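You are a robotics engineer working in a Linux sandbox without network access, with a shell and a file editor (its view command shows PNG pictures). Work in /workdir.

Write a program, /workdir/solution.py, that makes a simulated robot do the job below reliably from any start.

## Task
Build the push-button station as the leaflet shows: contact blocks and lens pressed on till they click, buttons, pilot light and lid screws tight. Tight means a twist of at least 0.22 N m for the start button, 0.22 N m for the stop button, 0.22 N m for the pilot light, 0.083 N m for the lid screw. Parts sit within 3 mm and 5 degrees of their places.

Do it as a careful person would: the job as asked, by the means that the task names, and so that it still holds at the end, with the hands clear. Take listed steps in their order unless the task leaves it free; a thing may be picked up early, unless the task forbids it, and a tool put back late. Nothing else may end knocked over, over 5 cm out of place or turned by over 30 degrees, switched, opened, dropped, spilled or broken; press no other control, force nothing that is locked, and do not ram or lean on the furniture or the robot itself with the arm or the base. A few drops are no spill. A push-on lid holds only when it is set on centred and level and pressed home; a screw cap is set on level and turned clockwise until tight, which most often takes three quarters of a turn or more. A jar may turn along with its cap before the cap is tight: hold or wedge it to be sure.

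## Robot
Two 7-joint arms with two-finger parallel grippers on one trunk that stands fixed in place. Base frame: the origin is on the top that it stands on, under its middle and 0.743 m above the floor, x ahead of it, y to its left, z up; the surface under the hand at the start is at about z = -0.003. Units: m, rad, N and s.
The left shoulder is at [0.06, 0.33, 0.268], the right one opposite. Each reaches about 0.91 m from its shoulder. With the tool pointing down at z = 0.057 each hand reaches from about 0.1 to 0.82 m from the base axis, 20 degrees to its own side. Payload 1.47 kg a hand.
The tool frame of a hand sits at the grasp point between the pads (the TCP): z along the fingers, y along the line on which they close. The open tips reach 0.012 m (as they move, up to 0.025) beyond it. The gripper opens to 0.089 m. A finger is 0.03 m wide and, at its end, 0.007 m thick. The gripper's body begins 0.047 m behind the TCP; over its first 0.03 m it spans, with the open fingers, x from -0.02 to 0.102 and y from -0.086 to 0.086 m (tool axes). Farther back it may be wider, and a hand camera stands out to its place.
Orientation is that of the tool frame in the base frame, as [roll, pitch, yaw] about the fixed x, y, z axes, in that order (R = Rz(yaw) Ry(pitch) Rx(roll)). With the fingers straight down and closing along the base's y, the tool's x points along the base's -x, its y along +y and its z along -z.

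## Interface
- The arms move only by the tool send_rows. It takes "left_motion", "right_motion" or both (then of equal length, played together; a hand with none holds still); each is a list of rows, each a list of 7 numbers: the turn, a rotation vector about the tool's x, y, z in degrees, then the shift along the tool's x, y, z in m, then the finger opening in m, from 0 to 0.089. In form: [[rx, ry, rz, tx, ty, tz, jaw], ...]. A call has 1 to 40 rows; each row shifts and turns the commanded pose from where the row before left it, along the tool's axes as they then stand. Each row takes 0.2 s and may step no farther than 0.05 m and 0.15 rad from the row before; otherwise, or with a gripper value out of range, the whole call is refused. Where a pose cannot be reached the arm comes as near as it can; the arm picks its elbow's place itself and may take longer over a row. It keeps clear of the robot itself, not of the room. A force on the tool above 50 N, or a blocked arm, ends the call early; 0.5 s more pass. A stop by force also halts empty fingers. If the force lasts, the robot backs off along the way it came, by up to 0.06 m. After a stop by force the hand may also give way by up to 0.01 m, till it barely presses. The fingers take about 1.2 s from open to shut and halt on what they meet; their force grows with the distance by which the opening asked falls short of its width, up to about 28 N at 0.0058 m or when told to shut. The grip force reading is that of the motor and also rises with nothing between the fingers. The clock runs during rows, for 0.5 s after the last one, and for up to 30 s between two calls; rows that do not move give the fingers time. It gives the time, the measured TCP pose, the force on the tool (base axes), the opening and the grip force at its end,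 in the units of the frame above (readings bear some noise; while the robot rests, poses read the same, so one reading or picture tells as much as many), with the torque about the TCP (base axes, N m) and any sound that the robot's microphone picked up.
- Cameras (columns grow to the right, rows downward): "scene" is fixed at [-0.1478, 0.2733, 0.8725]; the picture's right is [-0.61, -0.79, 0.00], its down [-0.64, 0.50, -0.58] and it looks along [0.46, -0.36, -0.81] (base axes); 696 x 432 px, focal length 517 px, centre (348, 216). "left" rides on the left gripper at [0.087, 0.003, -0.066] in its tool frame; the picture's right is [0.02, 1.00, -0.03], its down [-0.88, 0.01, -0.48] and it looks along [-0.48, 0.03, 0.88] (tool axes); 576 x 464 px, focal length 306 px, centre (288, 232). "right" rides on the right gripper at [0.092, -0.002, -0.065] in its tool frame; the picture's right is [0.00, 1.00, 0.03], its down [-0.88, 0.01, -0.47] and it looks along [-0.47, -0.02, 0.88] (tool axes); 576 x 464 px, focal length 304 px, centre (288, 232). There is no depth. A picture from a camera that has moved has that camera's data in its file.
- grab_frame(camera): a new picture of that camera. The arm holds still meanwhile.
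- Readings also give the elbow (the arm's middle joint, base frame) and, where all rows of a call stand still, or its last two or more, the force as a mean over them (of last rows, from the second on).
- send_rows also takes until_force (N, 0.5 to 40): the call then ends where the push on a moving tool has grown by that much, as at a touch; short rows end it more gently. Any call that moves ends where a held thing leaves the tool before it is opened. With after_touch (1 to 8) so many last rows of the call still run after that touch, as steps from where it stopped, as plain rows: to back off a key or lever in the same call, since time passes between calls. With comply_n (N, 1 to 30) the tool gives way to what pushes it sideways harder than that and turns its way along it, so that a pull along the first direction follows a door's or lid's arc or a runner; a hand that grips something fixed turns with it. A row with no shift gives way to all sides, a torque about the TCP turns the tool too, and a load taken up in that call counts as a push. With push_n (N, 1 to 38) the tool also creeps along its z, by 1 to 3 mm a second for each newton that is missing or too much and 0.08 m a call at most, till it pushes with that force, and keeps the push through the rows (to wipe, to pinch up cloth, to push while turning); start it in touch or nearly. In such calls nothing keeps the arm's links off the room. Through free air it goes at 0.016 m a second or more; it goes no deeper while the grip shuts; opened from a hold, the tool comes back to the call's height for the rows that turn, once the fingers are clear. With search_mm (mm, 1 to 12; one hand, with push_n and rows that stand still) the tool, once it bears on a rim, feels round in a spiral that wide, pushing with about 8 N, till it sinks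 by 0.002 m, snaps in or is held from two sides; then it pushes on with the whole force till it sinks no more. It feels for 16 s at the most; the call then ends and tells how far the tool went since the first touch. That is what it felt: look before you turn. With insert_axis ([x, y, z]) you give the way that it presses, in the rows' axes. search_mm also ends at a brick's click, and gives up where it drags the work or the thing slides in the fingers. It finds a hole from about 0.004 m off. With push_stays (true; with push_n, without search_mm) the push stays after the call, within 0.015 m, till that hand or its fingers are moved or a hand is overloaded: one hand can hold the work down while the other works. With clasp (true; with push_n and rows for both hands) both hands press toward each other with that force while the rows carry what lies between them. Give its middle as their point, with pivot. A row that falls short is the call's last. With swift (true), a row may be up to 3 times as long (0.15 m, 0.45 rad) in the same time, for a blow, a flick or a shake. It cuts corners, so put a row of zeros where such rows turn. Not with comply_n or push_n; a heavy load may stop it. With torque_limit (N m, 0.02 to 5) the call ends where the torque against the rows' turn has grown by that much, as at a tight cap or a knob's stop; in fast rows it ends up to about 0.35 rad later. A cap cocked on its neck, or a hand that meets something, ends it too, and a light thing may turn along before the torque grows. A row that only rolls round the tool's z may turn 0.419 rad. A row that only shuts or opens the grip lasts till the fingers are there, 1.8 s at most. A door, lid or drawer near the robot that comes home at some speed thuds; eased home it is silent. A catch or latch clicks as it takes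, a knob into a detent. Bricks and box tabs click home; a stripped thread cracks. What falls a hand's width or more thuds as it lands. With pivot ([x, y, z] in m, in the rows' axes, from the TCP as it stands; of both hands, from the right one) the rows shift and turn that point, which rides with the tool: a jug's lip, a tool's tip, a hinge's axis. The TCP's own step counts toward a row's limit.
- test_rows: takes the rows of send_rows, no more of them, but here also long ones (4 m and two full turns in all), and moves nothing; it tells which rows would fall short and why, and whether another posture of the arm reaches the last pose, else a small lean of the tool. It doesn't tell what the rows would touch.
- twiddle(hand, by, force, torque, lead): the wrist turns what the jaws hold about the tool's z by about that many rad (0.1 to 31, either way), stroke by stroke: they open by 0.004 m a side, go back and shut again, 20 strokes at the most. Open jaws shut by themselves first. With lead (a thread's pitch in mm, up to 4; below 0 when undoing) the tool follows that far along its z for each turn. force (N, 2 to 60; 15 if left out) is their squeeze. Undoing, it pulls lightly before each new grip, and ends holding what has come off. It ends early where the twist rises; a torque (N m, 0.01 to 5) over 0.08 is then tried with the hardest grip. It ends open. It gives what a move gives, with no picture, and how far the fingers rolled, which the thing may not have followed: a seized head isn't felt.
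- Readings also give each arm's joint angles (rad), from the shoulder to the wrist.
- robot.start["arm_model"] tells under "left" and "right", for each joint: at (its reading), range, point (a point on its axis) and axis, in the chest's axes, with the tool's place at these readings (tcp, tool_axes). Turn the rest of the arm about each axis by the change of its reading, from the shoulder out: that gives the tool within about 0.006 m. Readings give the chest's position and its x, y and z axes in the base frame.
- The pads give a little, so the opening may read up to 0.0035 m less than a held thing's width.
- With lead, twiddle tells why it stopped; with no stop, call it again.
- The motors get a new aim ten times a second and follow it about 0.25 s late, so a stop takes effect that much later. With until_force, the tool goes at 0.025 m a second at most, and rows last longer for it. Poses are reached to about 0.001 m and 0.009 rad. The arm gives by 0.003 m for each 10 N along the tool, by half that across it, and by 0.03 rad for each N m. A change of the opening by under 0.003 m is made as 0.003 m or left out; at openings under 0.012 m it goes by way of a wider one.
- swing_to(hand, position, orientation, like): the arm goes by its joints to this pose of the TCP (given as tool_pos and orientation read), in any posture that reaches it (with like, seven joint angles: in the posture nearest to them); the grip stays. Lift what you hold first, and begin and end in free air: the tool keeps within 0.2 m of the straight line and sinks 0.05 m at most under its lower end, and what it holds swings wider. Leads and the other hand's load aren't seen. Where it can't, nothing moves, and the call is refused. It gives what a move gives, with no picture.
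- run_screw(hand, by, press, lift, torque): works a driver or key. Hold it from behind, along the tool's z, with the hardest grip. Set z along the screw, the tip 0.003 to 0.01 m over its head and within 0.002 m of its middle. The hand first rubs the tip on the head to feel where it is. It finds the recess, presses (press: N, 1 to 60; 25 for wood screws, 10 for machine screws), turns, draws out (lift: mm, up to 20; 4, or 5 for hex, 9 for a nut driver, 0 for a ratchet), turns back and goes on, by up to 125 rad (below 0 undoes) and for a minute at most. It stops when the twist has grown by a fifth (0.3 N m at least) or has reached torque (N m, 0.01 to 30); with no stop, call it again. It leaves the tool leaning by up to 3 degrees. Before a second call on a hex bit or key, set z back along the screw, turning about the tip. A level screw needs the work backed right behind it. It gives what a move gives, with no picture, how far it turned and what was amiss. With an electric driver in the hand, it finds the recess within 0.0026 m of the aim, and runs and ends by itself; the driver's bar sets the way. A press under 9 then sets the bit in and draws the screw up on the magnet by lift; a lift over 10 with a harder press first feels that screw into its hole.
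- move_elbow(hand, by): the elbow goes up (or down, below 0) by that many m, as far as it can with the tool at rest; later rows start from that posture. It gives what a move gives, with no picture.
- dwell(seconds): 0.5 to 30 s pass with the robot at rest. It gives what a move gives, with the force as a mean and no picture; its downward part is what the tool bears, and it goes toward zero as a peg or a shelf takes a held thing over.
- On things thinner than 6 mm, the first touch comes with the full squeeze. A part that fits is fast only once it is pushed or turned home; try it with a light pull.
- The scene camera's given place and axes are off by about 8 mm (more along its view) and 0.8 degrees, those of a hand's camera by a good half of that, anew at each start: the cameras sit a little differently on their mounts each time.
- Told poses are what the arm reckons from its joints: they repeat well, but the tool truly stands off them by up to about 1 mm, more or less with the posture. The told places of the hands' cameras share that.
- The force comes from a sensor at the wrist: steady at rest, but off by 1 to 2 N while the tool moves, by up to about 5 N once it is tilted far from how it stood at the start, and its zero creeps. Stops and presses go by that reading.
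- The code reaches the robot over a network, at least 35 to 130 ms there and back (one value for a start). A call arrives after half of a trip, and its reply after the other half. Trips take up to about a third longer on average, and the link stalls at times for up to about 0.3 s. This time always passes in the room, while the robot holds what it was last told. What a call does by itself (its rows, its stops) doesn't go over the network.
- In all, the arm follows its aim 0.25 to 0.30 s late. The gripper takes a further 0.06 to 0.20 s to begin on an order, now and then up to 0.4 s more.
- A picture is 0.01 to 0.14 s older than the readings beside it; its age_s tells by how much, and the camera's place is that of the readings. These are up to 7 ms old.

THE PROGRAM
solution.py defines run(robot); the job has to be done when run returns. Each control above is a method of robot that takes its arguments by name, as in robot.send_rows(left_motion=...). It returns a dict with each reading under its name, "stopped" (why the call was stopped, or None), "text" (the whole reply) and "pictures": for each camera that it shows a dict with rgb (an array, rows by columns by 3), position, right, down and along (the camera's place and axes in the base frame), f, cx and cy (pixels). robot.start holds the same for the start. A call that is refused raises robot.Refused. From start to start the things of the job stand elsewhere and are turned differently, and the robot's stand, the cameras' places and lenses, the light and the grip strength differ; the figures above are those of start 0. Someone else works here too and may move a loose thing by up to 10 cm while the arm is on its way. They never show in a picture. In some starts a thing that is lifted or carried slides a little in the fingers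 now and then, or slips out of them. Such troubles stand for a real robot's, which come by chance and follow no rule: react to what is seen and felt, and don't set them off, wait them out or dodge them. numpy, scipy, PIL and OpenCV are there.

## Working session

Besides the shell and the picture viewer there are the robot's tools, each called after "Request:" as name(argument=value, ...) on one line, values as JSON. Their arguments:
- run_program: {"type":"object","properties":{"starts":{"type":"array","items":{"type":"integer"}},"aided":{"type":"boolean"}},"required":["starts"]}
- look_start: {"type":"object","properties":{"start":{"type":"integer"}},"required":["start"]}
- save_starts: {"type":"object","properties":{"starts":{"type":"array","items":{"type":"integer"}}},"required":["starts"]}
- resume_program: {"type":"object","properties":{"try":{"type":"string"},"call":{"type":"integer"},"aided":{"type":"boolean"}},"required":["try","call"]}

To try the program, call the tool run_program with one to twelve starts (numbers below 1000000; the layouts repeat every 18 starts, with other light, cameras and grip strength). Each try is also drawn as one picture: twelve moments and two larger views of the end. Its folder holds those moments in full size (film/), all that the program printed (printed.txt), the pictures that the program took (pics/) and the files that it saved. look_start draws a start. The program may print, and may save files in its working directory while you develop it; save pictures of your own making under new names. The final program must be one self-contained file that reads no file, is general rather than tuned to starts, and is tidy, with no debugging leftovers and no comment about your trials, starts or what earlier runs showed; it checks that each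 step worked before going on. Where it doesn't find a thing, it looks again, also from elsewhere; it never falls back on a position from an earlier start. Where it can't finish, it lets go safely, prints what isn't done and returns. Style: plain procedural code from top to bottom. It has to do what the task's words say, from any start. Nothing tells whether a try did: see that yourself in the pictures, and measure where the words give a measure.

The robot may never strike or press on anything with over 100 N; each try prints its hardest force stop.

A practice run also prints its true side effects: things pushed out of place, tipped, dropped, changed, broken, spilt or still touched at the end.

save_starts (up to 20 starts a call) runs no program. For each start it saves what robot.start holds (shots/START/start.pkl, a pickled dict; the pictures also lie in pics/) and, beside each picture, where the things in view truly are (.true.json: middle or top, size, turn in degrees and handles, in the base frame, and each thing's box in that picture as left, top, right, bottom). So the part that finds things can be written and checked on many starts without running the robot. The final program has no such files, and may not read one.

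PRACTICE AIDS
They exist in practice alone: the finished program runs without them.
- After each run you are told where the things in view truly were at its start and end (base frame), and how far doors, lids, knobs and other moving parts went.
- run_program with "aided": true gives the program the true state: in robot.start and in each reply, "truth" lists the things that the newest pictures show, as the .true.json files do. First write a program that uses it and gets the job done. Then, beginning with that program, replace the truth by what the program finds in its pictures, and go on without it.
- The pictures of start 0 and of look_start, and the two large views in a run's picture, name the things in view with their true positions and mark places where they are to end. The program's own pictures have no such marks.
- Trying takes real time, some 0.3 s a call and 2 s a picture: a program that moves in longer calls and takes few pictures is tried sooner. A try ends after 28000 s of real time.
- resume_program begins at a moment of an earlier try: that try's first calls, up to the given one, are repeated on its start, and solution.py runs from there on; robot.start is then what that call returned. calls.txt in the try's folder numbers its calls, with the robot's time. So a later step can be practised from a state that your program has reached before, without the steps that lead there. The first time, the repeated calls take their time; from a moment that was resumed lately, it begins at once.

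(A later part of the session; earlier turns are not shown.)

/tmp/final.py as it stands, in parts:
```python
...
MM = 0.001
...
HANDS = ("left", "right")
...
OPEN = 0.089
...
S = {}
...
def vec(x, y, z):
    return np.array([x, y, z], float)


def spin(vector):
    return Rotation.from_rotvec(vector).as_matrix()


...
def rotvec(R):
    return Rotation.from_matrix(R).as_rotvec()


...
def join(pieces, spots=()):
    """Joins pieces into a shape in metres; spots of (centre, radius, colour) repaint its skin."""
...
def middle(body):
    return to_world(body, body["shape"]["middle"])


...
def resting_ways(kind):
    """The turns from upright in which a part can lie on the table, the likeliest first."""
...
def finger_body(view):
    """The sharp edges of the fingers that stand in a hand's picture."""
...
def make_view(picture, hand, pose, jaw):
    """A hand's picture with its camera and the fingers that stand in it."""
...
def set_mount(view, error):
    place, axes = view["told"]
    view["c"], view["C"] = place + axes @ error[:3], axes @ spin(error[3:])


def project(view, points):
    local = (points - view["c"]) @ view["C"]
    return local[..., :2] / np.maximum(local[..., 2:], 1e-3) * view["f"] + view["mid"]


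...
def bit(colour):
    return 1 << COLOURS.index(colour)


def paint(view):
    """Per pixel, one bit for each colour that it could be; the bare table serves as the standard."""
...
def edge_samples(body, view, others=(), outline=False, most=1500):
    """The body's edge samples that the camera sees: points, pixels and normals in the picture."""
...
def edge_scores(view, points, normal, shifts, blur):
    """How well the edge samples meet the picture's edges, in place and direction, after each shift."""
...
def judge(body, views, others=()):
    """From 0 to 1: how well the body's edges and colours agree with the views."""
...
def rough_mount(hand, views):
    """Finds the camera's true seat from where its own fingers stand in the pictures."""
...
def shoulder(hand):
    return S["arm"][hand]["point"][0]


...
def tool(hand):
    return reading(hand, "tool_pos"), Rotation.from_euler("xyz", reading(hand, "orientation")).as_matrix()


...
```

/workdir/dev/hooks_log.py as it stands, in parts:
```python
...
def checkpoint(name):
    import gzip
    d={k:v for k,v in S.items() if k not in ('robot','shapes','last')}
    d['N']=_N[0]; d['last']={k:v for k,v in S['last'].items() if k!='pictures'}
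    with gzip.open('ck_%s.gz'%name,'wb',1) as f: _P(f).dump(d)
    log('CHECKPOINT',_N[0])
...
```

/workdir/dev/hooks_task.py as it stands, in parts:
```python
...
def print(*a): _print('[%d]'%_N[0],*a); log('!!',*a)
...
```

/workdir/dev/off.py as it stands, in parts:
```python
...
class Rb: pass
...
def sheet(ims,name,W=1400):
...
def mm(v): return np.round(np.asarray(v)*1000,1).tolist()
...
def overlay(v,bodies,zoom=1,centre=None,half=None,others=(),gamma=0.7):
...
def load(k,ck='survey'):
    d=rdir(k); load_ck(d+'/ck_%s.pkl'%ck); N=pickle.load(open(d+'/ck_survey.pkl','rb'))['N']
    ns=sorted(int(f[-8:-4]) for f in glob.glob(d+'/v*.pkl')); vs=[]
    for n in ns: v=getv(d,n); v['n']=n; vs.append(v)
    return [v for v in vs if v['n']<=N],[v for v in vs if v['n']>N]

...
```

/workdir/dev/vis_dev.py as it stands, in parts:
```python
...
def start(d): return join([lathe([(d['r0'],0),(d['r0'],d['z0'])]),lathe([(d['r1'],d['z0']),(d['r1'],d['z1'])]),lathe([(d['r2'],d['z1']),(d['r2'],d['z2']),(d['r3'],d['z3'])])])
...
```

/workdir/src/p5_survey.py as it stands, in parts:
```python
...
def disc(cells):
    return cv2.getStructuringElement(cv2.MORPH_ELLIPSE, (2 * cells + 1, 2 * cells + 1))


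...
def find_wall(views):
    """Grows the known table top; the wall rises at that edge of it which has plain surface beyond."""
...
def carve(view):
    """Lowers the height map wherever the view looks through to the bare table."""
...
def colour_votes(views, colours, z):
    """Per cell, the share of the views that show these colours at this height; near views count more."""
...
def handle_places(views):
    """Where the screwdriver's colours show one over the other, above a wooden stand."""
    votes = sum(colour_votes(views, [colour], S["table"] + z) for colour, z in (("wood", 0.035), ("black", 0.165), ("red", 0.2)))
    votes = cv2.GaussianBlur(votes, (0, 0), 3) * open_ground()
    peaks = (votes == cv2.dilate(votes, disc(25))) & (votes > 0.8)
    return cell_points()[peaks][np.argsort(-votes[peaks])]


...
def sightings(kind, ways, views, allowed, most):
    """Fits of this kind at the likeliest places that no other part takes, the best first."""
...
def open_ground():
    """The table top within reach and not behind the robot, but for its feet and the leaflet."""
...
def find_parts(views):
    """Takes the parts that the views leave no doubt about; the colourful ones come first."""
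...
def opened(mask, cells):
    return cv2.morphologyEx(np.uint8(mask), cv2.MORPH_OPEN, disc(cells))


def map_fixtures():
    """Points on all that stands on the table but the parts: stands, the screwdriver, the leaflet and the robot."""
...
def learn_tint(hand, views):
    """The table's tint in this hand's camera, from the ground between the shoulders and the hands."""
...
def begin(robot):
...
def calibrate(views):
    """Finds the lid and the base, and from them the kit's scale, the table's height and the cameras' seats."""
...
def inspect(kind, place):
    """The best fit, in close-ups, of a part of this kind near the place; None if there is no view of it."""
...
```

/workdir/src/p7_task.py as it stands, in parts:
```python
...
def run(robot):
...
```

```bash
cd /workdir && ls runs/057_start153/pics | tail -8; cat $(ls runs/057_start153/pics/*.json | tail -1) | head -c 900; echo; python - <<'E'
import glob,json,numpy as np
calls=[l.split() for l in open('runs/057_start153/calls.txt')]
g=[int(c[0]) for c in calls if c[3]=='grab_frame']
fs=sorted(glob.glob('runs/057_start153/pics/*.json'))
print(len(g),len(fs))
for n,f in list(zip(g[::-1],fs[::-1]))[:75][::-1]:
    d=json.load(open(f)); p=np.array(d['position']); a=np.array(d['along']); t=p-a*(p[2]+.004)/a[2]
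    print(n,f[-14:-5],np.round(p*1000).astype(int).tolist(),np.round(t[:2]*1000).astype(int).tolist())
print(''.join(c[3][1] for c in calls[1280:]))
E
cat dev/off.py | head -60
```

```text
905_right.json
905_right.png
982_right.json
982_right.png
989_left.json
989_left.png
998_right.json
998_right.png
{"position": [0.4577, -0.2202, 0.15], "right": [0.5751, -0.8175, 0.0318], "down": [-0.6961, -0.4686, 0.5439], "along": [-0.4298, -0.3349, -0.8385], "f": 297.6, "cx": 288.0, "cy": 232.0, "age_s": 0.108}
314 317
1254 308_right [243, 18, 169] [242, -94]
1258 318_right [243, 19, 170] [243, -98]
1262 321_right [463, -216, 105] [463, -35]
1268 333_right [231, 96, 175] [124, 110]
1270 338_right [231, 96, 194] [112, 111]
1272 343_right [104, 96, 172] [219, 110]
1275 352_right [240, -10, 168] [240, -121]
1279 361_right [241, -9, 170] [241, -126]
1283 366_right [80, 146, 199] [31, 229]
1289 376_right [315, 206, 71] [244, 61]
1293 381_right [315, 206, 92] [227, 25]
1297 /388_left [198, 19, 171] [244, 132]
1300 /398_left [209, -211, 166] [209, -94]
1303 /407_left [209, -210, 169] [208, -89]
1305 /410_left [434, -18, 147] [489, 72]
1307 /420_left [541, 161, 122] [552, 75]
1309 /425_left [542, 162, 141] [555, 59]
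1311 /428_left [535, 100, 194] [520, 15]
1313 /438_left [332, -26, 73] [232, 122]
1315 /443_left [332, -26, 95] [204, 163]
1317 /446_left [314, 9, 170] [239, 105]
1321 /455_left [206, -236, 167] [206, -118]
1323 /465_left [205, -236, 169] [205, -115]
1328 /468_left [206, -196, 144] [205, -93]
1332 /475_left [235, -96, 119] [235, -10]
1336 /480_left [236, -96, 139] [236, 4]
1340 /484_left [339, 7, 159] [312, -101]
1344 /494_left [342, 76, 155] [232, 77]
1348 /500_left [344, 76, 160] [230, 76]
1351 /503_left [299, -254, 115] [141, -341]
1353 /512_left [309, 137, 91] [178, 199]
1355 /518_left [309, 137, 112] [152, 213]
1357 525_right [275, 276, 161] [230, 178]
1359 534_right [326, -124, 156] [221, -124]
1361 544_right [326, -125, 161] [218, -124]
1363 547_right [416, -6, 155] [387, 95]
1365 556_right [170, 92, 165] [169, -18]
1367 563_right [257, 100, 204] [250, -37]
1369 565_right [185, 77, 206] [267, -32]
1371 567_right [342, -71, 205] [227, 5]
1373 571_right [408, -467, 148] [480, -397]
1377 580_right [268, 136, 184] [267, 14]
1379 586_right [268, 138, 201] [268, -1]
1384 589_right [374, -305, 149] [430, -221]
1388 598_right [262, 83, 184] [261, -40]
1392 605_right [261, 85, 200] [262, -53]
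1396 608_right [320, -382, 95] [118, -395]
1400 618_right [492, 61, 70] [366, -23]
1404 623_right [493, 62, 88] [332, -47]
1408 626_right [464, 46, 147] [385, -13]
1412 636_right [256, 31, 184] [255, -91]
1416 642_right [255, 32, 202] [255, -105]
1420 645_right [441, -477, 165] [333, -462]
1427 652_right [298, 129, 192] [264, 5]
1430 664_right [261, -51, 212] [239, 91]
1432 667_right [533, -101, 165] [444, -166]
1434 675_right [308, 10, 192] [242, -99]
1436 687_right [236, -154, 211] [234, -11]
1438 690_right [220, -201, 150] [228, -47]
1440 /696_left [279, 130, 210] [276, -18]
1442 /766_left [305, 122, 208] [260, -15]
1444 /777_left [284, 196, 110] [264, -107]
1446 783_right [217, 29, 212] [284, -96]
1448 852_right [242, 32, 208] [274, -102]
1450 /859_left [390, -120, 195] [407, -104]
1452 /868_left [436, -126, 74] [276, 111]
1457 /873_left [436, -126, 97] [242, 161]
1459 /876_left [423, -98, 174] [345, -3]
1461 /884_left [284, -89, 202] [216, 36]
1463 /896_left [182, 40, 221] [326, -21]
1465 /899_left [288, 198, 98] [241, -340]
1467 905_right [345, 23, 223] [214, -46]
1469 982_right [350, -12, 221] [205, -25]
1471 /989_left [270, -271, 138] [398, -243]
1473 998_right [458, -220, 150] [379, -282]
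werewwwwrewerewerwerewrwrwrwrwrwrwrwrwwwrwrwwwerewerewerewerewerewerewrwrwrwrwrwrwrwrwrwrwrwrwwwrwrwwwerewerewerewerewerewerewerewerewerewerewwwwerewrwrwrwrwrwrwrwrwrwrwrwrwwwwrwrwrwrwrwrwrwrwreeeeeeeeeeeeeeeeeeeeeeeeeeeeeeeeeeeeww
import pickle,glob,os,sys,time
for f in ('p1_geom','p2_parts','p3_vision','p4_motion','p5_survey','p6_handle','p7_task'):
    exec(compile(open('/workdir/src/%s.py'%f).read(),f,'exec'))
class Rb: pass
def load_run(d,start=None):
    r=Rb(); r.start=pickle.load(open(start or d+'/start.pkl','rb')); begin(r)
    vs=[]
    for f in sorted(glob.glob(d+'/v*.pkl')):
        v=make_view(*pickle.load(open(f,'rb'))); v['name']=f[-8:-4]
        t=f[:-9]+'t'+f[-8:]
        if os.path.exists(t): v['truth']=pickle.load(open(t,'rb'))
        vs.append(v)
    return vs
RUNS={0:'/workdir/runs/007_start0',**{k:'/workdir/runs/009_start%d'%k for k in (1,2,3,4,5,6,7,11,12,13,14,17)}}
def sheet(ims,name,W=1400):
    rows=[[]]
    for im in ims:
        im=im[:,:W]
        if im.ndim==2: im=np.dstack([im]*3)
        if sum(i.shape[1] for i in rows[-1])+im.shape[1]>W: rows.append([])
        rows[-1].append(im)
    out=[]
    for r in rows:
        H=max(i.shape[0] for i in r); r=np.hstack([cv2.copyMakeBorder(i,0,H-i.shape[0],0,0,0) for i in r]); out.append(cv2.copyMakeBorder(r,0,0,0,W-r.shape[1],0))
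    cv2.imwrite('/workdir/v/'+name+'.png',np.vstack(out)[:,:,::-1])
def load_ck(path):
    d=pickle.load(open(path,'rb')); d.pop('N'); S.update(d); S['shapes']=kit_shapes()
    for p in S['parts']: p['shape']=S['shapes'][p['kind']]
def mm(v): return np.round(np.asarray(v)*1000,1).tolist()
def getv(d,n): return make_view(*pickle.load(open('%s/v%04d.pkl'%(d,n),'rb')))
def overlay(v,bodies,zoom=1,centre=None,half=None,others=(),gamma=0.7):
    im=(255*(v['rgb']/255.)**gamma).astype(np.uint8)
    x0=y0=0
    if centre is not None:
        c=project(v,np.array(centre)); x0,y0=int(np.clip(c[0]-half,0,576-2*half)),int(np.clip(c[1]-half,0,464-2*half)); im=im[y0:y0+2*half,x0:x0+2*half]
    im=cv2.resize(im,None,fx=zoom,fy=zoom,interpolation=cv2.INTER_CUBIC)
    for b in bodies:
        _,px,_=edge_samples(b,v,[o for o in others if o is not b])
        for u in (px-[x0,y0]+0.5)*zoom-0.5:
            u=np.round(u).astype(int)
            if 0<=u[0]<im.shape[1] and 0<=u[1]<im.shape[0]: im[u[1],u[0]]=(0,255,255)
    return im
def rdir(k): return '/workdir/runs/%s_start%d'%('034' if 1<=k<=9 else '035',k)
NAMES={'button box base':'base','button box lid':'lid','cable grommet':'black grommet','blanking grommet':'white grommet','pilot light':'pilot button','amber lens':'lens','lid screw':'screw','red screwdriver':'driver'}
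def truths(k):
    out={}
    for f in sorted(glob.glob(rdir(k)+'/t*.pkl')):
        for t in pickle.load(open(f,'rb')):
            t['kind']=NAMES.get(t['name'],t['name'].replace('contact ','').replace('legend ','')); out[(t['name'],round(t['centre'][0],2),round(t['centre'][1],2))]=t
    return list(out.values())
def load(k,ck='survey'):
    d=rdir(k); load_ck(d+'/ck_%s.pkl'%ck); N=pickle.load(open(d+'/ck_survey.pkl','rb'))['N']
    ns=sorted(int(f[-8:-4]) for f in glob.glob(d+'/v*.pkl')); vs=[]
    for n in ns: v=getv(d,n); v['n']=n; vs.append(v)
    return [v for v in vs if v['n']<=N],[v for v in vs if v['n']>N]

def load_new(k):
    """old survey checkpoint -> new structure"""
    S.clear(); r=Rb(); r.Refused=KeyError; r.start=pickle.load(open(rdir(k)+'/start.pkl','rb')); begin(r); P=S['parts']; sh=S['shapes']
    vs,cl=load(k); old=S['parts']; S['parts']=P; S['shapes']=sh
```

```bash
cd /workdir && cat > dev/z1.py <<'E'
import glob,json,numpy as np,sys,os
d='runs/'+sys.argv[1]; a0,a1=int(sys.argv[2]),int(sys.argv[3])
calls={int(l.split()[0]):l.split() for l in open(d+'/calls.txt')}
last=a0
for f in sorted(glob.glob(d+'/pics/*.json'),key=lambda f:int(os.path.basename(f).split('_')[0])):
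    n=int(os.path.basename(f).split('_')[0])
    if a0<=n<=a1:
        j=json.load(open(f)); p=np.array(j['position']); a=np.array(j['along']); t=p-a*(p[2]+.004)/a[2]
        print(''.join(calls[k][3][1] for k in range(last+1,n) if k in calls),os.path.basename(f)[:-5],np.round(p*1000).astype(int).tolist(),np.round(t[:2]*1000).astype(int).tolist()); last=n
E
python dev/z1.py 057_start153 860 1520 | tail -75; cat dev/y3.py; sed -n 60,140p dev/off.py
```

```text
w 1288_right [214, -430, 410] [209, -384]
re 1291_right [446, -649, 409] [441, -602]
e 1293_right [206, -640, 410] [201, -594]
ew 1296_right [403, -345, 123] [284, -355]
rwe 1300_right [251, -312, 160] [288, -356]
ewr 1304_right [383, -421, 124] [285, -353]
rw 1307_right [325, -382, 184] [125, -399]
w 1309_right [113, -424, 268] [129, -398]
w 1311_right [242, -561, 184] [127, -396]
wr 1314_right [400, -440, 124] [281, -451]
rwr 1318_right [202, -493, 142] [287, -450]
wwr 1322_right [248, -536, 142] [286, -449]
rww 1326_right [271, -14, 225] [249, -4]
ere 1330_right [146, -1, 213] [267, 74]
erewe 1336_left [223, 139, 277] [225, 33]
e 1338_left [120, 49, 276] [226, 33]
e 1340_left [191, -70, 276] [227, 33]
ew 1343_left [405, 141, 140] [306, 130]
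rew 1347_left [257, 97, 158] [310, 130]
rewr 1352_left [367, 52, 139] [308, 132]
rwrwr 1358_right [237, -44, 183] [36, -61]
rwr 1362_right [85, -62, 265] [40, -61]
rwr 1366_right [202, -174, 184] [37, -58]
rw 1369_right [234, -116, 160] [290, -105]
wr 1372_right [468, -19, 410] [514, -13]
r 1374_right [228, -10, 410] [273, -5]
w 1376_right [461, -228, 410] [505, -222]
r 1378_right [222, -220, 410] [266, -214]
r 1380_right [453, -437, 409] [494, -454]
w 1382_right [214, -429, 409] [241, -466]
e 1384_right [447, -648, 410] [471, -683]
e 1386_right [206, -640, 410] [211, -683]
ere 1390_left [476, 192, 410] [504, 146]
e 1392_left [236, 199, 410] [264, 153]
ewer 1397_right [402, -383, 123] [284, -393]
wer 1401_right [250, -351, 160] [288, -394]
wer 1405_right [382, -459, 123] [283, -391]
wer 1409_right [402, -372, 124] [284, -383]
wer 1413_right [250, -340, 160] [288, -383]
wer 1417_right [383, -449, 124] [284, -380]
wer 1421_right [355, -87, 255] [267, -104]
w 1423_right [210, -38, 254] [268, -106]
w 1425_right [270, -195, 254] [269, -103]
e 1427_right [271, -13, 225] [249, -4]
e 1429_right [565, -121, 409] [522, -102]
r 1431_right [325, -114, 409] [285, -95]
r 1433_right [558, -332, 410] [521, -357]
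r 1435_right [317, -323, 410] [277, -306]
r 1437_right [550, -542, 410] [505, -546]
r 1439_right [309, -533, 410] [265, -537]
r 1441_right [543, -751, 410] [499, -755]
r 1443_right [301, -743, 410] [261, -724]
rwr 1447_left [571, 87, 410] [573, 33]
r 1449_left [330, 96, 410] [333, 41]
rwrw 1454_right [398, -457, 124] [279, -468]
wwr 1458_right [200, -509, 142] [286, -467]
rwr 1462_right [246, -553, 142] [284, -465]
rwr 1466_right [356, -368, 124] [237, -378]
rwr 1470_right [193, -407, 159] [242, -378]
rwr 1474_right [336, -444, 124] [238, -375]
eee 1478_right [354, -449, 124] [234, -460]
eee 1482_right [191, -488, 160] [240, -458]
eee 1486_right [269, -571, 123] [238, -455]
eee 1490_right [272, -14, 225] [249, -4]
eeeeeee 1498_left [314, 70, 190] [136, -32]
ee 1501_left [330, 54, 276] [223, 34]
e 1503_left [133, -22, 276] [225, 34]
e 1505_left [190, -68, 276] [225, 34]
e 1507_left [197, 95, 178] [-9, 78]
e 1509_left [335, 284, 179] [130, 266]
w 1511_left [111, 238, 267] [134, 266]
 1513_left [250, 99, 178] [130, 270]
 1515_left [388, 57, 252] [291, 38]
 1517_left [210, -12, 251] [294, 38]
 1519_left [261, -54, 252] [293, 39]
exec(open('/workdir/dev/off.py').read())
run,n,kind,i=sys.argv[1],int(sys.argv[2]),sys.argv[3],int(sys.argv[4])
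ck_at(run,n); S['avoid']=[]
map_fixtures(); part=part_of(kind,i); print(mm(part['t']),part['R'][:,2].round(2))
cloud=obstacles([part]); G=rough_grips(part)
for hand in HANDS:
    S['resting']={s:spine(s,parked(s)) for s in HANDS}
    c=grip_costs(hand,G,[part],cloud)[:,0]+[g['cost'] for g in G]
    for k in np.argsort(c)[:10]:
        if not np.isfinite(c[k]): break
        g=G[k]; p,R=grip_pose(part,g); q=postures(hand,[(p,R)])[0][0]
        print(hand,round(c[k],1),round(g['cost'],1),'w',mm(g['width']),mm(p),'lean',round(angle_between(R[:,2],-EZ)),q.round(2).tolist(),[mm(column_room(hand,p+h*EZ,R,g['width']+.014)) for h in (0,.03,.065)],mm(clearance(p,R,g['width']+.004,cloud)))
    vs,cl=load(k); old=S['parts']; S['parts']=P; S['shapes']=sh
    for p in P:
        for o in old:
            if o['kind']==p['kind'] and not o.get('used') and o['t'] is not None: o['used']=1; p.update(t=o['t'],R=o['R'],mark=o['mark']); break
    return vs,cl
_s=open('/workdir/dev/hooks_log.py').read(); _N=[0]
exec(_s[_s.index('class _P'):_s.index('def mm(')])
def log(*a): pass
def ck(run,n): restore(None,'/workdir/runs/%s/ck_%s.gz'%(run,n))
def gv(run,n): return getv('/workdir/runs/'+run,n)
def plan_pic(vs=None,z=1):
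    """top view: orthophoto, fixture heights, parts"""
    im=np.zeros(MAP_SIZE[::-1]+(3,),np.float32); w=np.full(MAP_SIZE[::-1],1e-9)
    for v in vs or []:
        k=(on_map(v,beside_fingers(v),S['table'])>0)*(norm((cell_points()-v['c'])[...,:2])+0.03)**-8
        im+=np.dstack([on_map(v,v['rgb'][...,c],S['table']) for c in range(3)])*k[...,None]; w+=k
    im=np.uint8(255*(im/w[...,None]/255)**.7); F=S['fixtures']; F=F[np.argsort(F[:,2])]
    im[cell_of(F)]=cv2.applyColorMap(np.uint8(np.clip((F[:,2]-S['table'])/0.1,0,1)*255)[:,None],cv2.COLORMAP_JET)[:,0,::-1]
    f=footprints(placed()); im[f>cv2.erode(f,disc(1))]=255
    return cv2.resize(np.ascontiguousarray(im[110:690,60:440].transpose(1,0,2)[::-1,::-1]),None,fx=z,fy=z)
def snaps(run): return sorted(int(f[-8:-4]) for f in glob.glob('/workdir/runs/%s/v*.pkl'%run))
def cks(run): return sorted(int(f.split('ck_')[1][:-3]) for f in glob.glob('/workdir/runs/%s/ck_*.gz'%run))
def ck_at(run,n): ck(run,max(k for k in cks(run) if k<=n))
def track(run,name,a=0,b=99999):
    last=None
    for n in snaps(run):
        f='/workdir/runs/%s/t%04d.pkl'%(run,n)
        if a<=n<=b and os.path.exists(f):
            c=[(mm(t['centre']),t['yaw'],t['tilt']) for t in pickle.load(open(f,'rb')) if name in t['name']]
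            if c and c!=last: print(n,name,*c); last=c
def part_of(kind,i=0): return [p for p in S['parts'] if p['kind']==kind][i]
def true_body(run,n,kind,near=None):
    T=pickle.load(open('/workdir/runs/%s/t%04d.pkl'%(run,n),'rb'))
    T=[t for t in T if NAMES.get(t['name'],t['name'].replace('contact ','').replace('legend ',''))==kind]
    t=min(T,key=lambda t:0 if near is None else norm(t['centre']-near))
    b={'kind':kind,'shape':S['shapes'][kind],'R':turn(EZ,t['yaw']),'t':np.zeros(3)}; b['t']=t['centre']-middle(b); return b
def layout(k):
    restore(None,'/workdir/dev/st/ck_%d.gz'%k); S['resting']={side: spine(side, postures(side, [park_pose(side)])[0][0]) for side in HANDS}
    T=truths(k)
    for p in S['parts']:
        if (k,p['kind']) in ((1,'white grommet'),(8,'black grommet'),(0,'pilot button')):
            t=[t for t in T if t['kind']==p['kind']][0]; p.update(resting(p['kind'],turn(EZ,t['yaw']),np.array(t['centre'])))
    if k==4: part_of('screw',1).update(resting('screw',turn(EZ,-90)@resting_ways('screw')[0],vec(.272,-.254,0)))
    S['in vain']={kind: [] for kind in S['shapes']}; map_fixtures()
```

```bash
cd /workdir && ls runs/057_start153/pics | sort -n | tail -2; python dev/z1.py 057_start153 980 1290 | awk '{$1=($1 ~ /_/)?$1:""; print}' | tr -d ' ' | paste - - - | column -t; python dev/z1.py 057_start153 1520 2290 | awk '{$1=($1 ~ /_/)?$1:""; print}' | tr -d ' ' | paste - - - | column -t; cat runs/057_start153/printed.txt | head -3
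```

```text
1544_right.json
1544_right.png
Setback: the green block is not between the fingers
Setback: the screw lies otherwise than it seemed to
Setback: the screw is not as it wasbash: column: command not found
bash: column: command not found
```

```bash
cd /workdir && sed -i "s/print(''.join(calls.*if k in calls),/print(/" dev/z1.py; python dev/z1.py 057_start153 900 1290 | tr -d ' ' | paste - - - ; python dev/z1.py 057_start153 1520 2290 | tr -d ' ' | paste - - - 
```

```text
905_right[345,23,223][214,-46]	982_right[350,-12,221][205,-25]	989_left[270,-271,138][398,-243]
998_right[458,-220,150][379,-282]	1008_right[397,132,125][407,48]	1013_right[396,132,144][408,37]
1022_left[396,6,192][412,118]	1032_left[385,149,154][239,24]	1038_left[384,149,181][214,1]
1040_left[476,191,409][428,163]	1042_left[236,198,411][209,153]	1047_right[468,-18,410][428,0]
1049_right[228,-10,410][234,-54]	1051_right[462,-229,409][443,-270]	1053_right[221,-220,410][181,-202]
1055_right[453,-439,409][408,-442]	1057_right[214,-429,409][209,-385]	1059_right[446,-647,410][439,-602]
1061_right[207,-640,410][202,-594]	1064_left[216,536,178][71,392]	1066_left[-44,558,178][75,389]
1068_left[58,429,267][73,392]	1072_right[525,-593,184][710,-507]	1075_right[401,-398,124][282,-409]
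1079_right[237,-438,160][287,-408]	1083_right[381,-475,124][282,-407]	1087_right[274,-6,225][249,-5]
1094_left[285,91,212][196,-33]	1097_left[280,101,276][213,19]	1099_left[108,35,276][213,18]
1101_left[179,-84,276][214,18]	1104_left[431,109,139][333,98]	1108_left[249,54,140][337,99]
1112_left[297,8,139][336,99]	1115_left[215,90,177][9,72]	1117_left[397,80,252][300,60]
1120_left[219,11,252][304,61]	1122_left[271,-30,252][303,62]	1124_left[475,190,410][474,246]
1126_left[236,199,410][233,254]	1131_right[468,-19,409][428,-1]	1133_right[229,-11,409][233,-54]
1135_right[461,-228,410][443,-269]	1137_right[220,-220,410][179,-201]	1139_right[453,-438,410][409,-442]
1141_right[213,-429,410][209,-384]	1143_right[446,-649,409][439,-603]	1145_right[206,-640,410][201,-593]
1149_left[-5,233,267][-20,271]	1153_left[98,104,178][-20,273]	1158_right[376,-492,142][281,-503]
1162_right[191,-513,142][286,-501]	1166_right[284,-558,160][284,-499]	1170_left[56,626,178][40,422]
1172_left[-77,590,178][42,422]	1175_left[25,461,266][42,425]	1180_right[272,-13,225][248,-3]
1182_right[565,-124,410][524,-103]	1184_right[325,-114,410][283,-95]	1186_right[558,-332,410][521,-357]
1188_right[317,-324,410][276,-304]	1190_right[550,-542,410][505,-546]	1192_right[310,-534,409][266,-536]
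1194_right[543,-752,410][498,-755]	1196_right[302,-743,410][261,-725]	1200_left[573,89,410][572,34]
1202_left[332,97,410][332,43]	1204_left[326,448,178][139,361]	1206_left[170,333,267][142,363]
1208_left[310,246,178][141,363]	1213_right[310,-95,254][221,-111]	1215_right[136,-98,254][225,-112]
1217_right[256,-195,255][223,-109]	1220_right[356,-494,124][237,-505]	1224_right[158,-547,142][242,-504]
1228_right[271,-617,124][240,-501]	1234_right[272,-14,225][249,-4]	1238_right[318,69,191][146,-25]
1244_left[218,138,276][220,32]	1246_left[115,46,276][220,32]	1248_left[186,-71,277][221,31]
1250_left[334,283,178][128,265]	1252_left[109,236,267][132,265]	1254_left[249,99,178][129,270]
1257_left[432,42,120][310,31]	1261_left[299,13,168][313,32]	1265_left[382,-66,120][310,35]
1269_left[210,72,178][5,55]	1271_left[476,191,410][427,164]	1273_left[236,199,410][209,153]
1278_right[468,-19,410][427,2]	1280_right[228,-10,410][234,-54]	1282_right[462,-229,410][443,-269]
1284_right[222,-220,410][180,-201]	1286_right[454,-439,410][409,-442]	1288_right[214,-430,410][209,-384]
1521_left[475,192,410][475,247]	1523_left[236,199,410][233,256]	1528_right[467,-19,410][426,-1]
1530_right[229,-11,410][234,-54]	1532_right[462,-229,410][444,-269]	1534_right[221,-220,410][181,-201]
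1536_right[454,-439,410][408,-443]	1538_right[213,-430,410][209,-385]	1540_right[446,-648,409][442,-602]
1542_right[206,-640,410][201,-594]	1544_right[-45,-343,265][-20,-303]	
```

```bash
cd /workdir && python - <<'E'
import cv2,numpy as np
d='runs/057_start153/pics/'
ims=[cv2.imread(d+n+'_right.png') for n in ('1307','1309','1311','1057')]
ims=[np.uint8(255*(i/255.)**.7) for i in ims]
z=[cv2.resize(i[232-48:232+48,288-48:288+48],None,fx=4,fy=4,interpolation=cv2.INTER_CUBIC) for i in ims[:3]]
cv2.imwrite('v/a.png',np.vstack([np.hstack([ims[0],ims[3]]),np.hstack(z)]))
E
sed -n 1,280p src/p5_survey.py | sed -n '20,30p;72,280p'
```

```text
def disc(cells):
    return cv2.getStructuringElement(cv2.MORPH_ELLIPSE, (2 * cells + 1, 2 * cells + 1))


def foot_plates():
    """The cells that the plates under the robot's shoulders cover."""
    return np.any([(np.abs(cell_points() - shoulder(hand))[..., :2] < (0.082, 0.067)).all(-1) for hand in HANDS], 0)


def plain_patches(view):
def colour_votes(views, colours, z):
    """Per cell, the share of the views that show these colours at this height; near views count more."""
    votes, seen = np.zeros((2,) + MAP_SIZE[::-1], np.float32)
    for view in views:
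        x, y = (np.float32(MAP_CORNER[k] + CELL * np.arange(MAP_SIZE[k]) - view["c"][k]) for k in (0, 1))
        weight = np.maximum(x ** 2 + y[:, None] ** 2 + np.float32(view["c"][2] ** 2), 0.14) ** -2
        flat = on_map(view, paint(view), z)
        votes += weight * np.mean([flat & bit(colour) > 0 for colour in colours], 0, np.float32)
        seen += weight * (flat > 0)
    return votes / np.maximum(seen, 1e-6)


# ---------------------------------------------------------------- finding parts

def views_of(point, views, most):
    """The nearest views that have the point in sight."""
    showing = [view for view in views if unblocked(view, point + lattice([EX, EY], [0.01] * 2, 0.01)).all()]
    return sorted(showing, key=lambda view: norm(view["c"] - point))[:most]


def main_colour(kind):
    marks = {"base": "black", "lid": "yellow", "box": "yellow", "lens": "amber", "screw": "metal", "start": "green",
             "stop": "red", "pilot": "white", "driver": "red"}
    return marks.get(kind.split()[0], kind.split()[0])


def likely_places(kind, way, views, allowed):
    """Where patches of the kind's colour and size show in the views."""
    body = resting(kind, way, np.zeros(3))
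    shape = body["shape"]
    marked = (shape["colour"] == COLOURS.index(main_colour(kind))) & ((shape["normal"] @ way.T)[:, 2] > 0.5)
    top = to_world(body, shape["skin"][marked] if marked.any() else shape["skin"])
    colours = {"white": ("white", "bright", "bright")}.get(main_colour(kind), [main_colour(kind)])
    votes = colour_votes(views, colours, np.median(top[:, 2]))
    if kind == "screw":
        votes *= 1 - 0.5 * colour_votes(views, ["table"], np.median(top[:, 2]))
        votes = (votes - cv2.morphologyEx(votes, cv2.MORPH_OPEN, disc(5))) * ~foot_plates()
    votes *= allowed
    width = max(0.7 * np.sqrt(top[:, :2].var(0).sum()) / CELL, 1.5)
    soft = cv2.GaussianBlur(votes, (0, 0), width)
    halo = cv2.GaussianBlur(votes, (0, 0), 2.5 * width)
    peaks = (soft == cv2.dilate(soft, disc(int(width)))) & (soft > 0.1) & (halo < 0.75 * soft)
    return cell_points(middle(body)[2])[peaks][np.argsort(-(soft - 1.7 * halo)[peaks])]


def handle_places(views):
    """Where the screwdriver's colours show one over the other, above a wooden stand."""
    votes = sum(colour_votes(views, [colour], S["table"] + z) for colour, z in (("wood", 0.035), ("black", 0.165), ("red", 0.2)))
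    votes = cv2.GaussianBlur(votes, (0, 0), 3) * open_ground()
    peaks = (votes == cv2.dilate(votes, disc(25))) & (votes > 0.8)
    return cell_points()[peaks][np.argsort(-votes[peaks])]


def settled(body, views, others):
    """The best fit within some millimetres of the body's place on the table, with its mark."""
    shift = best_shift(body, views, lattice([EX, EY], [6 * MM] * 2, 0.6 * MM), 1.5, others)[0]
    fits = [refine({**body, "t": body["t"] + k * shift}, views, ON_TABLE, others, reaches=(6, 4, 3, 2, 2, 1)) for k in (0, 1)]
    return max(({**fit, "mark": judge(fit, views, others)} for fit in fits), key=lambda fit: fit["mark"])


def search(kind, way, place, views, span=None, others=()):
    """The best fit of a part that rests this way near the place, with its mark."""
    size = norm(np.ptp(S["shapes"][kind]["cloud"], axis=0))
    span = span or 0.006 + 0.15 * size
    shifts = lattice([EX, EY], [span] * 2, max(span / 9, 1.2 * MM))
    trials = []
    for yaw in np.arange(0, 1 if is_round(kind) and abs(way[2, 2]) > 0.99 else 360, 4 if size > 0.1 else 12):
        body = resting(kind, turn(EZ, yaw) @ way, place)
        shift, score = best_shift(body, views, shifts, 2.0, others)
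        trials.append((score, {**body, "t": body["t"] + shift}))
    scores = np.array([score for score, _ in trials])
    peaks = np.flatnonzero((scores >= np.roll(scores, 1)) & (scores >= np.roll(scores, -1)))
    fits = [refine(trials[k][1], views, ON_TABLE, others) for k in peaks[np.argsort(-scores[peaks])][:4]]
    two_ended = family(kind) in ("screw", "block") and abs(way[2, 2]) < 0.5
    if two_ended:
        fits += [turned(fit, turn(EZ, 180)) for fit in fits[:2]]
    fits = [settled(fit, views, others) if size > 0.1 or two_ended else fit for fit in fits]
    return max(({**fit, "mark": judge(fit, views, others)} for fit in fits), key=lambda fit: fit["mark"])


def tracked(body, views, others):
    """The best fit of a large part that may have been pushed some way, from coarse to fine."""
    for span, sway in ((0.11, 10), (0.05, 4), (0.02, 1.5), (0.008, 0.6)):
        shifts = lattice([EX, EY], [span] * 2, span / 12.5)
        trials = [turned(body, turn(EZ, k * sway)) for k in range(-4, 5)]
        body, (shift, _) = max(((trial, best_shift(trial, views, shifts, 2.0, others)) for trial in trials), key=lambda pair: pair[1][1])
        body["t"] += shift
    return settled(body, views, others)


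def is_large(kind):
    return kind in ("base", "lid", "box")


def convincing(fit):
    return fit["mark"] > (0.2 if fit["kind"] == "base" else 0.26)


def overlap(a, b):
    """The larger share of either body's outline points that lie within the other."""
    return max(inside(one["shape"], to_body(one, to_world(two, two["shape"]["cloud"][::5])), 1.5 * MM).mean()
               for one, two in ((a, b), (b, a)))


def face_down(body, views):
    """Whether the body is a plate whose lettering ought to show and does not."""
    strip = to_world(body, (lattice([EX, EY], [11, 2.5], 0.7) + vec(0, -24, 4)) * MM)
    contrasts = [np.log(sample(view["soft"], project(view, strip)).mean(1) + 6).std() * norm(view["c"] - body["t"])
                 for view in views if unblocked(view, strip).all()]
    return family(body["kind"]) == "plate" and body["R"][2, 2] > 0.7 and np.median(contrasts or 1) < 0.018


def rated(fit, views):
    """The fit with its merit, which is its mark less what other things right beside it make doubtful."""
    if face_down(fit, views):
        fit = {**fit, "t": to_world(fit, 4 * MM * EZ), "R": fit["R"] @ turn(EY, 180)}
    return {**fit, "merit": fit["mark"] * (0.2 + 0.8 * surround(fit, views, "table") ** 2)}


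def sightings(kind, ways, views, allowed, most):
    """Fits of this kind at the likeliest places that no other part takes, the best first."""
    found, allowed = [], allowed & (cv2.dilate(footprints(placed()), disc(2)) == 0)
    for way in ways:
        for place in likely_places(kind, way, views, allowed)[:most]:
            near = views_of(place, views, 3)
            if near:
                found.append(rated(search(kind, way, place, near), near))
    distinct = []
    for fit in sorted(found, key=lambda fit: -fit["merit"]):
        if all(overlap(fit, other) < 0.4 for other in distinct + placed()):
            distinct.append(fit)
    return distinct


def filled(mask):
    """The cells within the outline of the mask."""
    cells = np.zeros(MAP_SIZE[::-1], np.uint8)
    return cv2.fillConvexPoly(cells, cv2.convexHull(cv2.findNonZero(np.uint8(mask))), 1) if mask.any() else cells


def table_top():
    return filled(S["top"]) > 0


def open_ground():
    """The table top within reach and not behind the robot, but for its feet and the leaflet."""
    points, covered = cell_points()[..., :2], (S["height"] > 0) & table_top()
    leaflet = opened(covered & (points @ S["wall"][0][:2] > S["wall"][1] - 0.3), 35)
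    leaflet = cv2.dilate(cv2.dilate(leaflet, disc(17)) & opened(covered, 12), disc(7))
    in_reach = (from_columns(points) > 0.065) & (from_columns(points) < 0.88) & (points[..., 0] > -0.05)
    return (cv2.erode(filled(S["top"]), disc(8)) > leaflet) & in_reach


def find_parts(views):
    """Takes the parts that the views leave no doubt about; the colourful ones come first."""
    allowed = open_ground()
    kinds = {part["kind"] for part in S["parts"] if part["t"] is None} - {"driver"}
    for kind in sorted(kinds, key=lambda kind: (main_colour(kind) not in HUES, is_round(kind), kind)):
        wanted = [part for part in S["parts"] if part["kind"] == kind and part["t"] is None]
        for part, fit in zip(wanted, sightings(kind, resting_ways(kind)[:1], views, allowed, 16 if kind == "screw" else 8)):
            if fit["merit"] > max(0.26, 0.85 * fit["mark"] * (family(kind) in ("plate", "screw"))):
                part.update(fit)


def footprints(parts):
    mask = np.zeros(MAP_SIZE[::-1], np.uint8)
    for part in parts:
        cells = np.int32(cell_of(to_world(part, part["shape"]["cloud"]))[::-1]).T.copy()
        cv2.fillConvexPoly(mask, cv2.convexHull(cells), 1)
    return mask


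def opened(mask, cells):
    return cv2.morphologyEx(np.uint8(mask), cv2.MORPH_OPEN, disc(cells))


def map_fixtures():
    """Points on all that stands on the table but the parts: stands, the screwdriver, the leaflet and the robot."""
    parts, points = footprints(part for part in placed() if part is not S["driver"]), cell_points()
    standing, from_wall = (S["height"] > 0.006) & table_top(), S["wall"][1] - points @ S["wall"][0]
    cores = opened(standing & (cv2.dilate(parts, disc(4)) == 0), 3)
    height = S["height"] * standing * cv2.dilate(cores, disc(4)) * (cv2.dilate(parts, disc(1)) == 0)
    S["height"][(height == 0) & (cv2.dilate(parts, disc(8)) > 0)] = 0
    handle = cv2.dilate(opened(S["aloft"] & (height > 0.03), 3), disc(2)) > 0
    low = (cv2.dilate(np.uint8(handle), disc(22)) == 0) & S["wooden"]
    height[low] = np.minimum(height[low], 0.025)
    height[handle] = np.maximum(height[handle], 0.23)
    if "stand" in S:
        around = norm((points - S["stand"])[..., :2]) < 0.07
        height[around] = np.minimum(height[around], 0.075)
    leaflet = opened((height > 0) & (from_wall > 0) & (from_wall < 0.3), 35)
    if leaflet.any():
        foot = np.percentile(from_wall[leaflet > 0], 99.5) + 0.006
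        face = (cv2.dilate(leaflet, disc(18)) > 0) & (from_wall < foot)
        height[face] = np.minimum(S["height"] * (height > 0), 2.4 * (foot - from_wall))[face]
    for hand in HANDS:
        out = (points - shoulder(hand))[..., :2]
        height[np.abs(out).max(-1) < 0.084] = 0
        height[norm(out) < 0.066] = 0.02
        height[norm(out) < 0.056] = LAYERS[-1]
    height[norm(points) < 0.056] = LAYERS[-1]
    clouds = []
    for low, high in zip(LAYERS, LAYERS[1:]):
        above = np.uint8(height > low + MM)
        outer = (above > cv2.erode(above, disc(2))) | (above > 0) & (height < high + MM)
        gap = 2 if low < 0.06 else 4
        clouds.append(points[::gap, ::gap][outer[::gap, ::gap]] + EZ * (S["table"] + high - 2 * MM))
    S["fixtures"], S["taken"] = np.vstack(clouds), (height > 0) | ~table_top()
```

View /workdir/v/a.png

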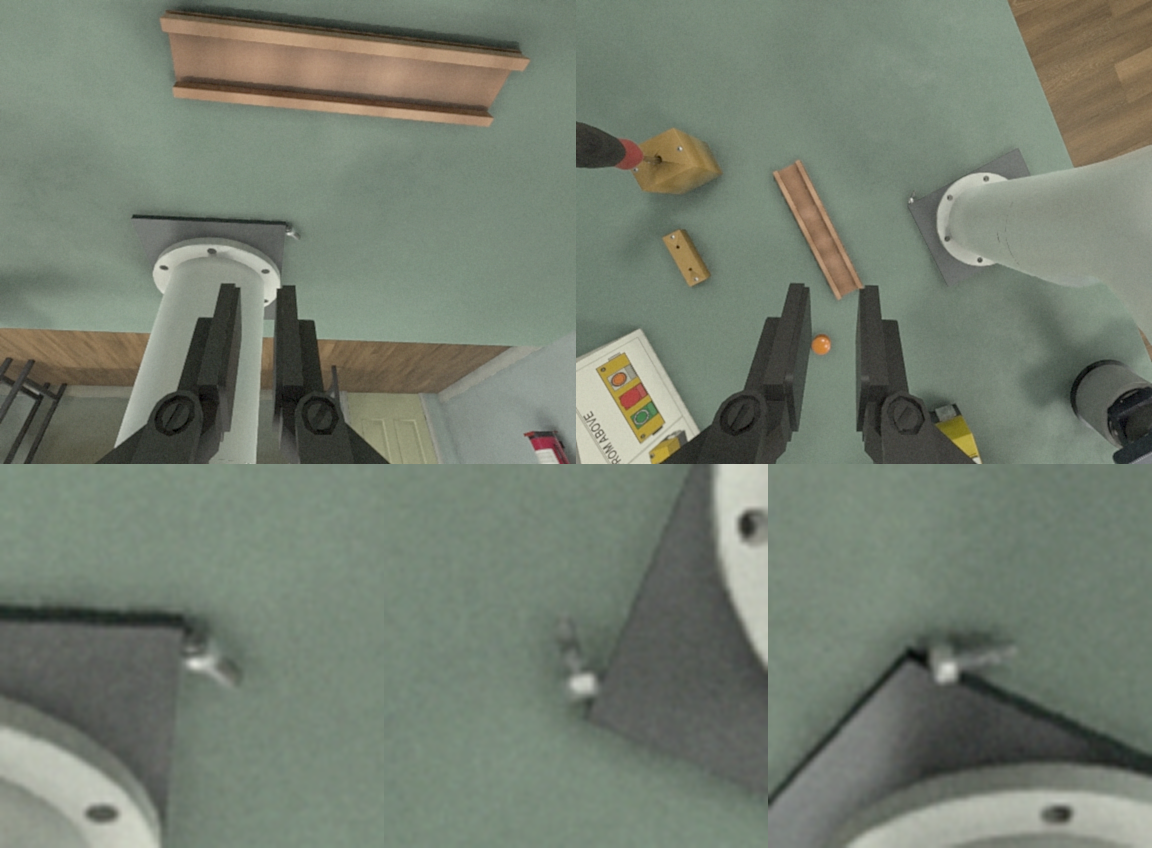

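Request:
save_starts(starts=[153,156,148])

```text
shots/153: start.pkl, pics/000_scene.true.json, pics/000_right.true.json, pics/000_left.true.json
shots/156: start.pkl, pics/000_scene.true.json, pics/000_right.true.json, pics/000_left.true.json
shots/148: start.pkl, pics/000_scene.true.json, pics/000_right.true.json, pics/000_left.true.json
```

```bash
cd /workdir; python dev/z1.py 057_start153 0 135 | tr -d ' ' | paste - - - ; ls -d runs/*_start{9,27,45,63,81,99,117,135}; sed -n 1,72p src/p5_survey.py
```

```text
000_left[300,-60,352][545,-30]	000_scene[68,-226,1089][265,-130]	000_right[255,-462,410][524,-430]
003_left[204,65,421][499,75]	006_left[278,-34,421][269,263]	008_left[376,41,421][81,33]
011_left[302,139,422][309,-153]	014_right[259,-494,422][509,-369]	017_right[376,-556,422][252,-305]
019_right[437,-438,423][189,-563]	022_right[320,-377,423][443,-626]	026_left[514,150,410][541,104]
028_left[272,159,410][302,112]	037_right[505,-60,410][480,-24]	039_right[265,-52,410][224,-33]
042_right[498,-269,410][457,-251]	044_right[259,-262,409][217,-242]	047_right[491,-480,410][446,-483]
049_right[252,-471,410][257,-515]	052_right[484,-689,410][489,-734]	054_right[244,-680,410][249,-725]
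060_left[412,201,178][404,75]	062_left[337,179,179][412,78]	065_left[361,-18,179][410,100]
073_right[515,100,182][395,86]	076_right[339,174,182][412,77]	078_right[496,27,182][394,94]
081_right[324,-377,184][123,-395]	083_right[173,-396,266][127,-395]	086_right[241,-556,184][124,-391]
089_right[403,-322,124][283,-332]	094_right[250,-290,160][289,-333]	098_right[383,-398,124][285,-330]
103_right[541,-479,142][445,-490]	107_right[433,-501,168][448,-489]	112_right[442,-582,141][448,-487]
117_right[155,-15,129][176,-147]	125_right[236,-4,102][234,-111]	130_right[235,-5,123][233,-132]
runs/034_start9
runs/044_start27
runs/046_start45
runs/050_start9
runs/051_start9
runs/052_start63
runs/054_start99
runs/055_start99
runs/056_start135

# ---------------------------------------------------------------- maps of the table

def cell_points(z=0.0):
    return np.dstack(np.meshgrid(np.arange(MAP_SIZE[0]), np.arange(MAP_SIZE[1]), [0])) * CELL + vec(*MAP_CORNER, z)


def on_map(view, image, z):
    """The image as it falls on the map's cells at this height."""
    camera = np.array([[view["f"], 0, view["mid"][0]], [0, view["f"], view["mid"][1]], [0, 0, 1]]) @ view["C"].T
    warp = camera @ np.c_[EX * CELL, EY * CELL, vec(*MAP_CORNER, z) - view["c"]]
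    ahead = warp[2, 0] * np.arange(MAP_SIZE[0]) + warp[2, 1] * np.arange(MAP_SIZE[1])[:, None] + warp[2, 2] > 0
    return cv2.warpPerspective(image, warp, MAP_SIZE, flags=cv2.INTER_NEAREST | cv2.WARP_INVERSE_MAP) * ahead


def cell_of(points):
    index = np.clip(np.round((points[..., :2] - MAP_CORNER) / CELL).astype(int), 0, np.array(MAP_SIZE) - 1)
    return index[..., 1], index[..., 0]


def disc(cells):
    return cv2.getStructuringElement(cv2.MORPH_ELLIPSE, (2 * cells + 1, 2 * cells + 1))


def foot_plates():
    """The cells that the plates under the robot's shoulders cover."""
    return np.any([(np.abs(cell_points() - shoulder(hand))[..., :2] < (0.082, 0.067)).all(-1) for hand in HANDS], 0)


def plain_patches(view):
    """Labels the smooth patches whose tint is near the table's; the wall is one of them."""
    tone = cv2.GaussianBlur(tones(view), (0, 0), 2)
    slope = np.hypot(*(cv2.Sobel(tone[..., 2], cv2.CV_32F, k, 1 - k) for k in (0, 1))) / 8
    plain = (norm(tone[..., :2] - S["tint"][view["hand"]]) < 0.15) & (slope < 0.013) & (paint(view) > 0)
    return cv2.connectedComponents(cv2.erode(np.uint8(plain), disc(3)), connectivity=4, ltype=cv2.CV_16U)[1]


def find_wall(views):
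    """Grows the known table top; the wall rises at that edge of it which has plain surface beyond."""
    points, top = cell_points(), S["home"]
    patches = [on_map(view, plain_patches(view), S["table"]) * (norm(points - view["c"]) < 1.0) for view in views]
    bare = [on_map(view, paint(view), S["table"]) & bit("table") > 0 for view in views]
    plain = sum(labels > 0 for labels in patches)
    for _ in range(4):
        votes = 0
        for labels, mask in zip(patches, bare):
            known = np.bincount(labels[top & mask], minlength=labels.max() + 1) / (np.bincount(labels.ravel()) + 1)
            votes = votes + ((known > 0.04)[labels] & mask & (labels > 0))
        pieces = cv2.connectedComponents(cv2.erode(np.uint8(S["home"] | (votes > 0.5 * plain)), disc(1)))[1]
        top = pieces == np.median(pieces[S["home"]])
    S["top"] = top
    top, plain = (points[::3, ::3][mask[::3, ::3]] for mask in (top, plain > 0))
    best = -1
    for azimuth in range(-75, 76):
        normal = turn(EZ, azimuth)[:, 0]
        edge = np.percentile(top @ normal, 99.8)
        score = np.sum(top @ normal > edge - 0.05) * (50 + np.sum(np.abs(plain @ normal - edge - 0.1) < 0.08))
        if score > best:
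            best, S["wall"] = score, (normal, edge + 0.012)


def carve(view):
    """Lowers the height map wherever the view looks through to the bare table."""
    bare = cv2.erode(np.uint8(paint(view) & bit("table") > 0), disc(1))
    for height in LAYERS:
        clear = on_map(view, bare, S["table"] + height) > 0
        S["height"][clear] = np.minimum(S["height"][clear], height)
        if abs(height - 0.15) < MM:
            S["aloft"] &= ~clear


def colour_votes(views, colours, z):ls: cannot access 'runs/*_start81': No such file or directory
ls: cannot access 'runs/*_start117': No such file or directory
```

```bash
cd /workdir && cat > dev/rec.py <<'E'
# rebuild views of a hook-free run from its pics
exec(open('/workdir/dev/off.py').read())
import json
def rbegin(run):
    r=Rb(); r.Refused=KeyError; r.start=pickle.load(open('/workdir/shots/%s/start.pkl'%run.split('start')[1],'rb')); S.clear(); begin(r); S['run']=run
    S['cam0']={h:tool(h)[1].T@np.array([r.start['pictures'][h][k] for k in ('right','down','along')]).T for h in HANDS}
def rnums(): return sorted(int(os.path.basename(f).split('_')[0]) for f in glob.glob('/workdir/runs/%s/pics/*.json'%S['run']))[3:]
def rview(n,jaw=None):
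    f=glob.glob('/workdir/runs/%s/pics/%03d_*.json'%(S['run'],n))[0]; hand=f.split('_')[-1][:-5]; pic=json.load(open(f)); pic['rgb']=cv2.imread(f[:-4]+'png')[:,:,::-1]
    C=np.array([pic[k] for k in ('right','down','along')]).T; R=spin(rotvec(C@S['cam0'][hand].T)); p=np.array(pic['position'])-R@S['camera'][hand][0]
    v=make_view(pic,hand,(p,R),jaw or OPEN)
    if jaw is None:
        def sc(j):
            v['jaw']=j; pts,_,nm=edge_samples(finger_body(v),v,most=200); return edge_scores(v,pts,nm,np.zeros((1,3)),1.5)[0]
        v=make_view(pic,hand,(p,R),max(np.arange(0,OPEN+1e-4,MM),key=sc))
    v['n']=n; return v
def rsurvey(first_close,last_close):
    N=rnums(); views=[]
    for h,ns in (('left',N[:4]),('right',N[4:8])):
        vs=[rview(n,j) for n,j in zip(ns,(OPEN,.05,.015,OPEN))]; rough_mount(h,vs)
        for v in vs: set_mount(v,S['mount'][h])
        learn_tint(h,vs); views+=vs
    views+=[rview(n,OPEN) for n in N[8:] if n<first_close]; find_wall(views)
    for v in views: carve(v)
    S["wooden"] = cv2.dilate(opened(colour_votes(views, ["wood"], S["table"] + 0.01) > 0.6, 3), disc(10)) > 0
    global close_ups; keep=close_ups
    close_ups=lambda hand,*a,**k:[v for v in (rview(n,OPEN) for n in N if first_close<=n<=last_close) if v['hand']==hand]
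    calibrate(views); close_ups=keep; find_parts(views); map_fixtures(); S['handles']=handle_places(views)
    return views
E
cat > dev/z2.py <<'E'
exec(open('/workdir/dev/rec.py').read())
rbegin('057_start153'); views=rsurvey(60,78)
os.chdir('/workdir/runs/057_start153'); checkpoint('79')
print(S['scale'],S['table'],[(p['kind'],None) for p in S['parts'] if p['t'] is None],mm(shoulder('right')))
for f in sightings('screw',resting_ways('screw'),views,open_ground(),16)[:8]: print(mm(middle(f)),round(f['mark'],2),round(f['merit'],2))
ims=[]
for ns in ((81,83,86),(1307,1309,1311)):
    vs=[rview(n) for n in ns]; close_ups=lambda *a,**k:vs
    f=inspect('screw',vec(.127,-.398,S['table'])); print(mm(middle(f)),f['mark'],f['merit'],[round(judge(f,[v]),2) for v in vs])
    ims+=[overlay(v,[f],5,middle(f),22) for v in vs]
    for v in vs:
        c=np.int32(project(v,middle(f))); P=paint(v)[c[1]-22:c[1]+22,c[0]-22:c[0]+22]
        ims.append(cv2.resize(np.uint8(np.dstack([P&bit(k)>0 for k in ('metal','table','black')])*255),None,fx=5,fy=5,interpolation=0))
sheet(ims,'a')
E
export OMP_NUM_THREADS=1 OPENBLAS_NUM_THREADS=1; time python dev/z2.py
```

```text
1.0200830088846409 -0.004067998204623448 [('screw', None), ('driver', None)] [60.1, -330.0, 268.0]
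[127.3, -394.9, -0.4] 0.37 0.19
[288.0, -332.3, -0.4] 0.29 0.14
[448.0, -490.0, -0.4] 0.29 0.13
[83.2, 392.7, -0.4] 0.38 0.12
[287.7, -340.5, -0.4] 0.29 0.11
[287.1, -365.4, -0.4] 0.27 0.1
[284.2, -449.5, -0.4] 0.26 0.1
[285.5, -403.5, -0.4] 0.26 0.1
[128.1, -400.4, -0.4] 0.3399037441618014 0.18099734227765932 [np.float64(0.4), np.float64(0.28), np.float64(0.35)]
[132.9, -397.1, -0.3] 0.31861697188817173 0.18484703798782554 [np.float64(0.42), np.float64(0.21), np.float64(0.33)]
real	1m12.620s
user	1m12.765s
sys	0m0.720s
```

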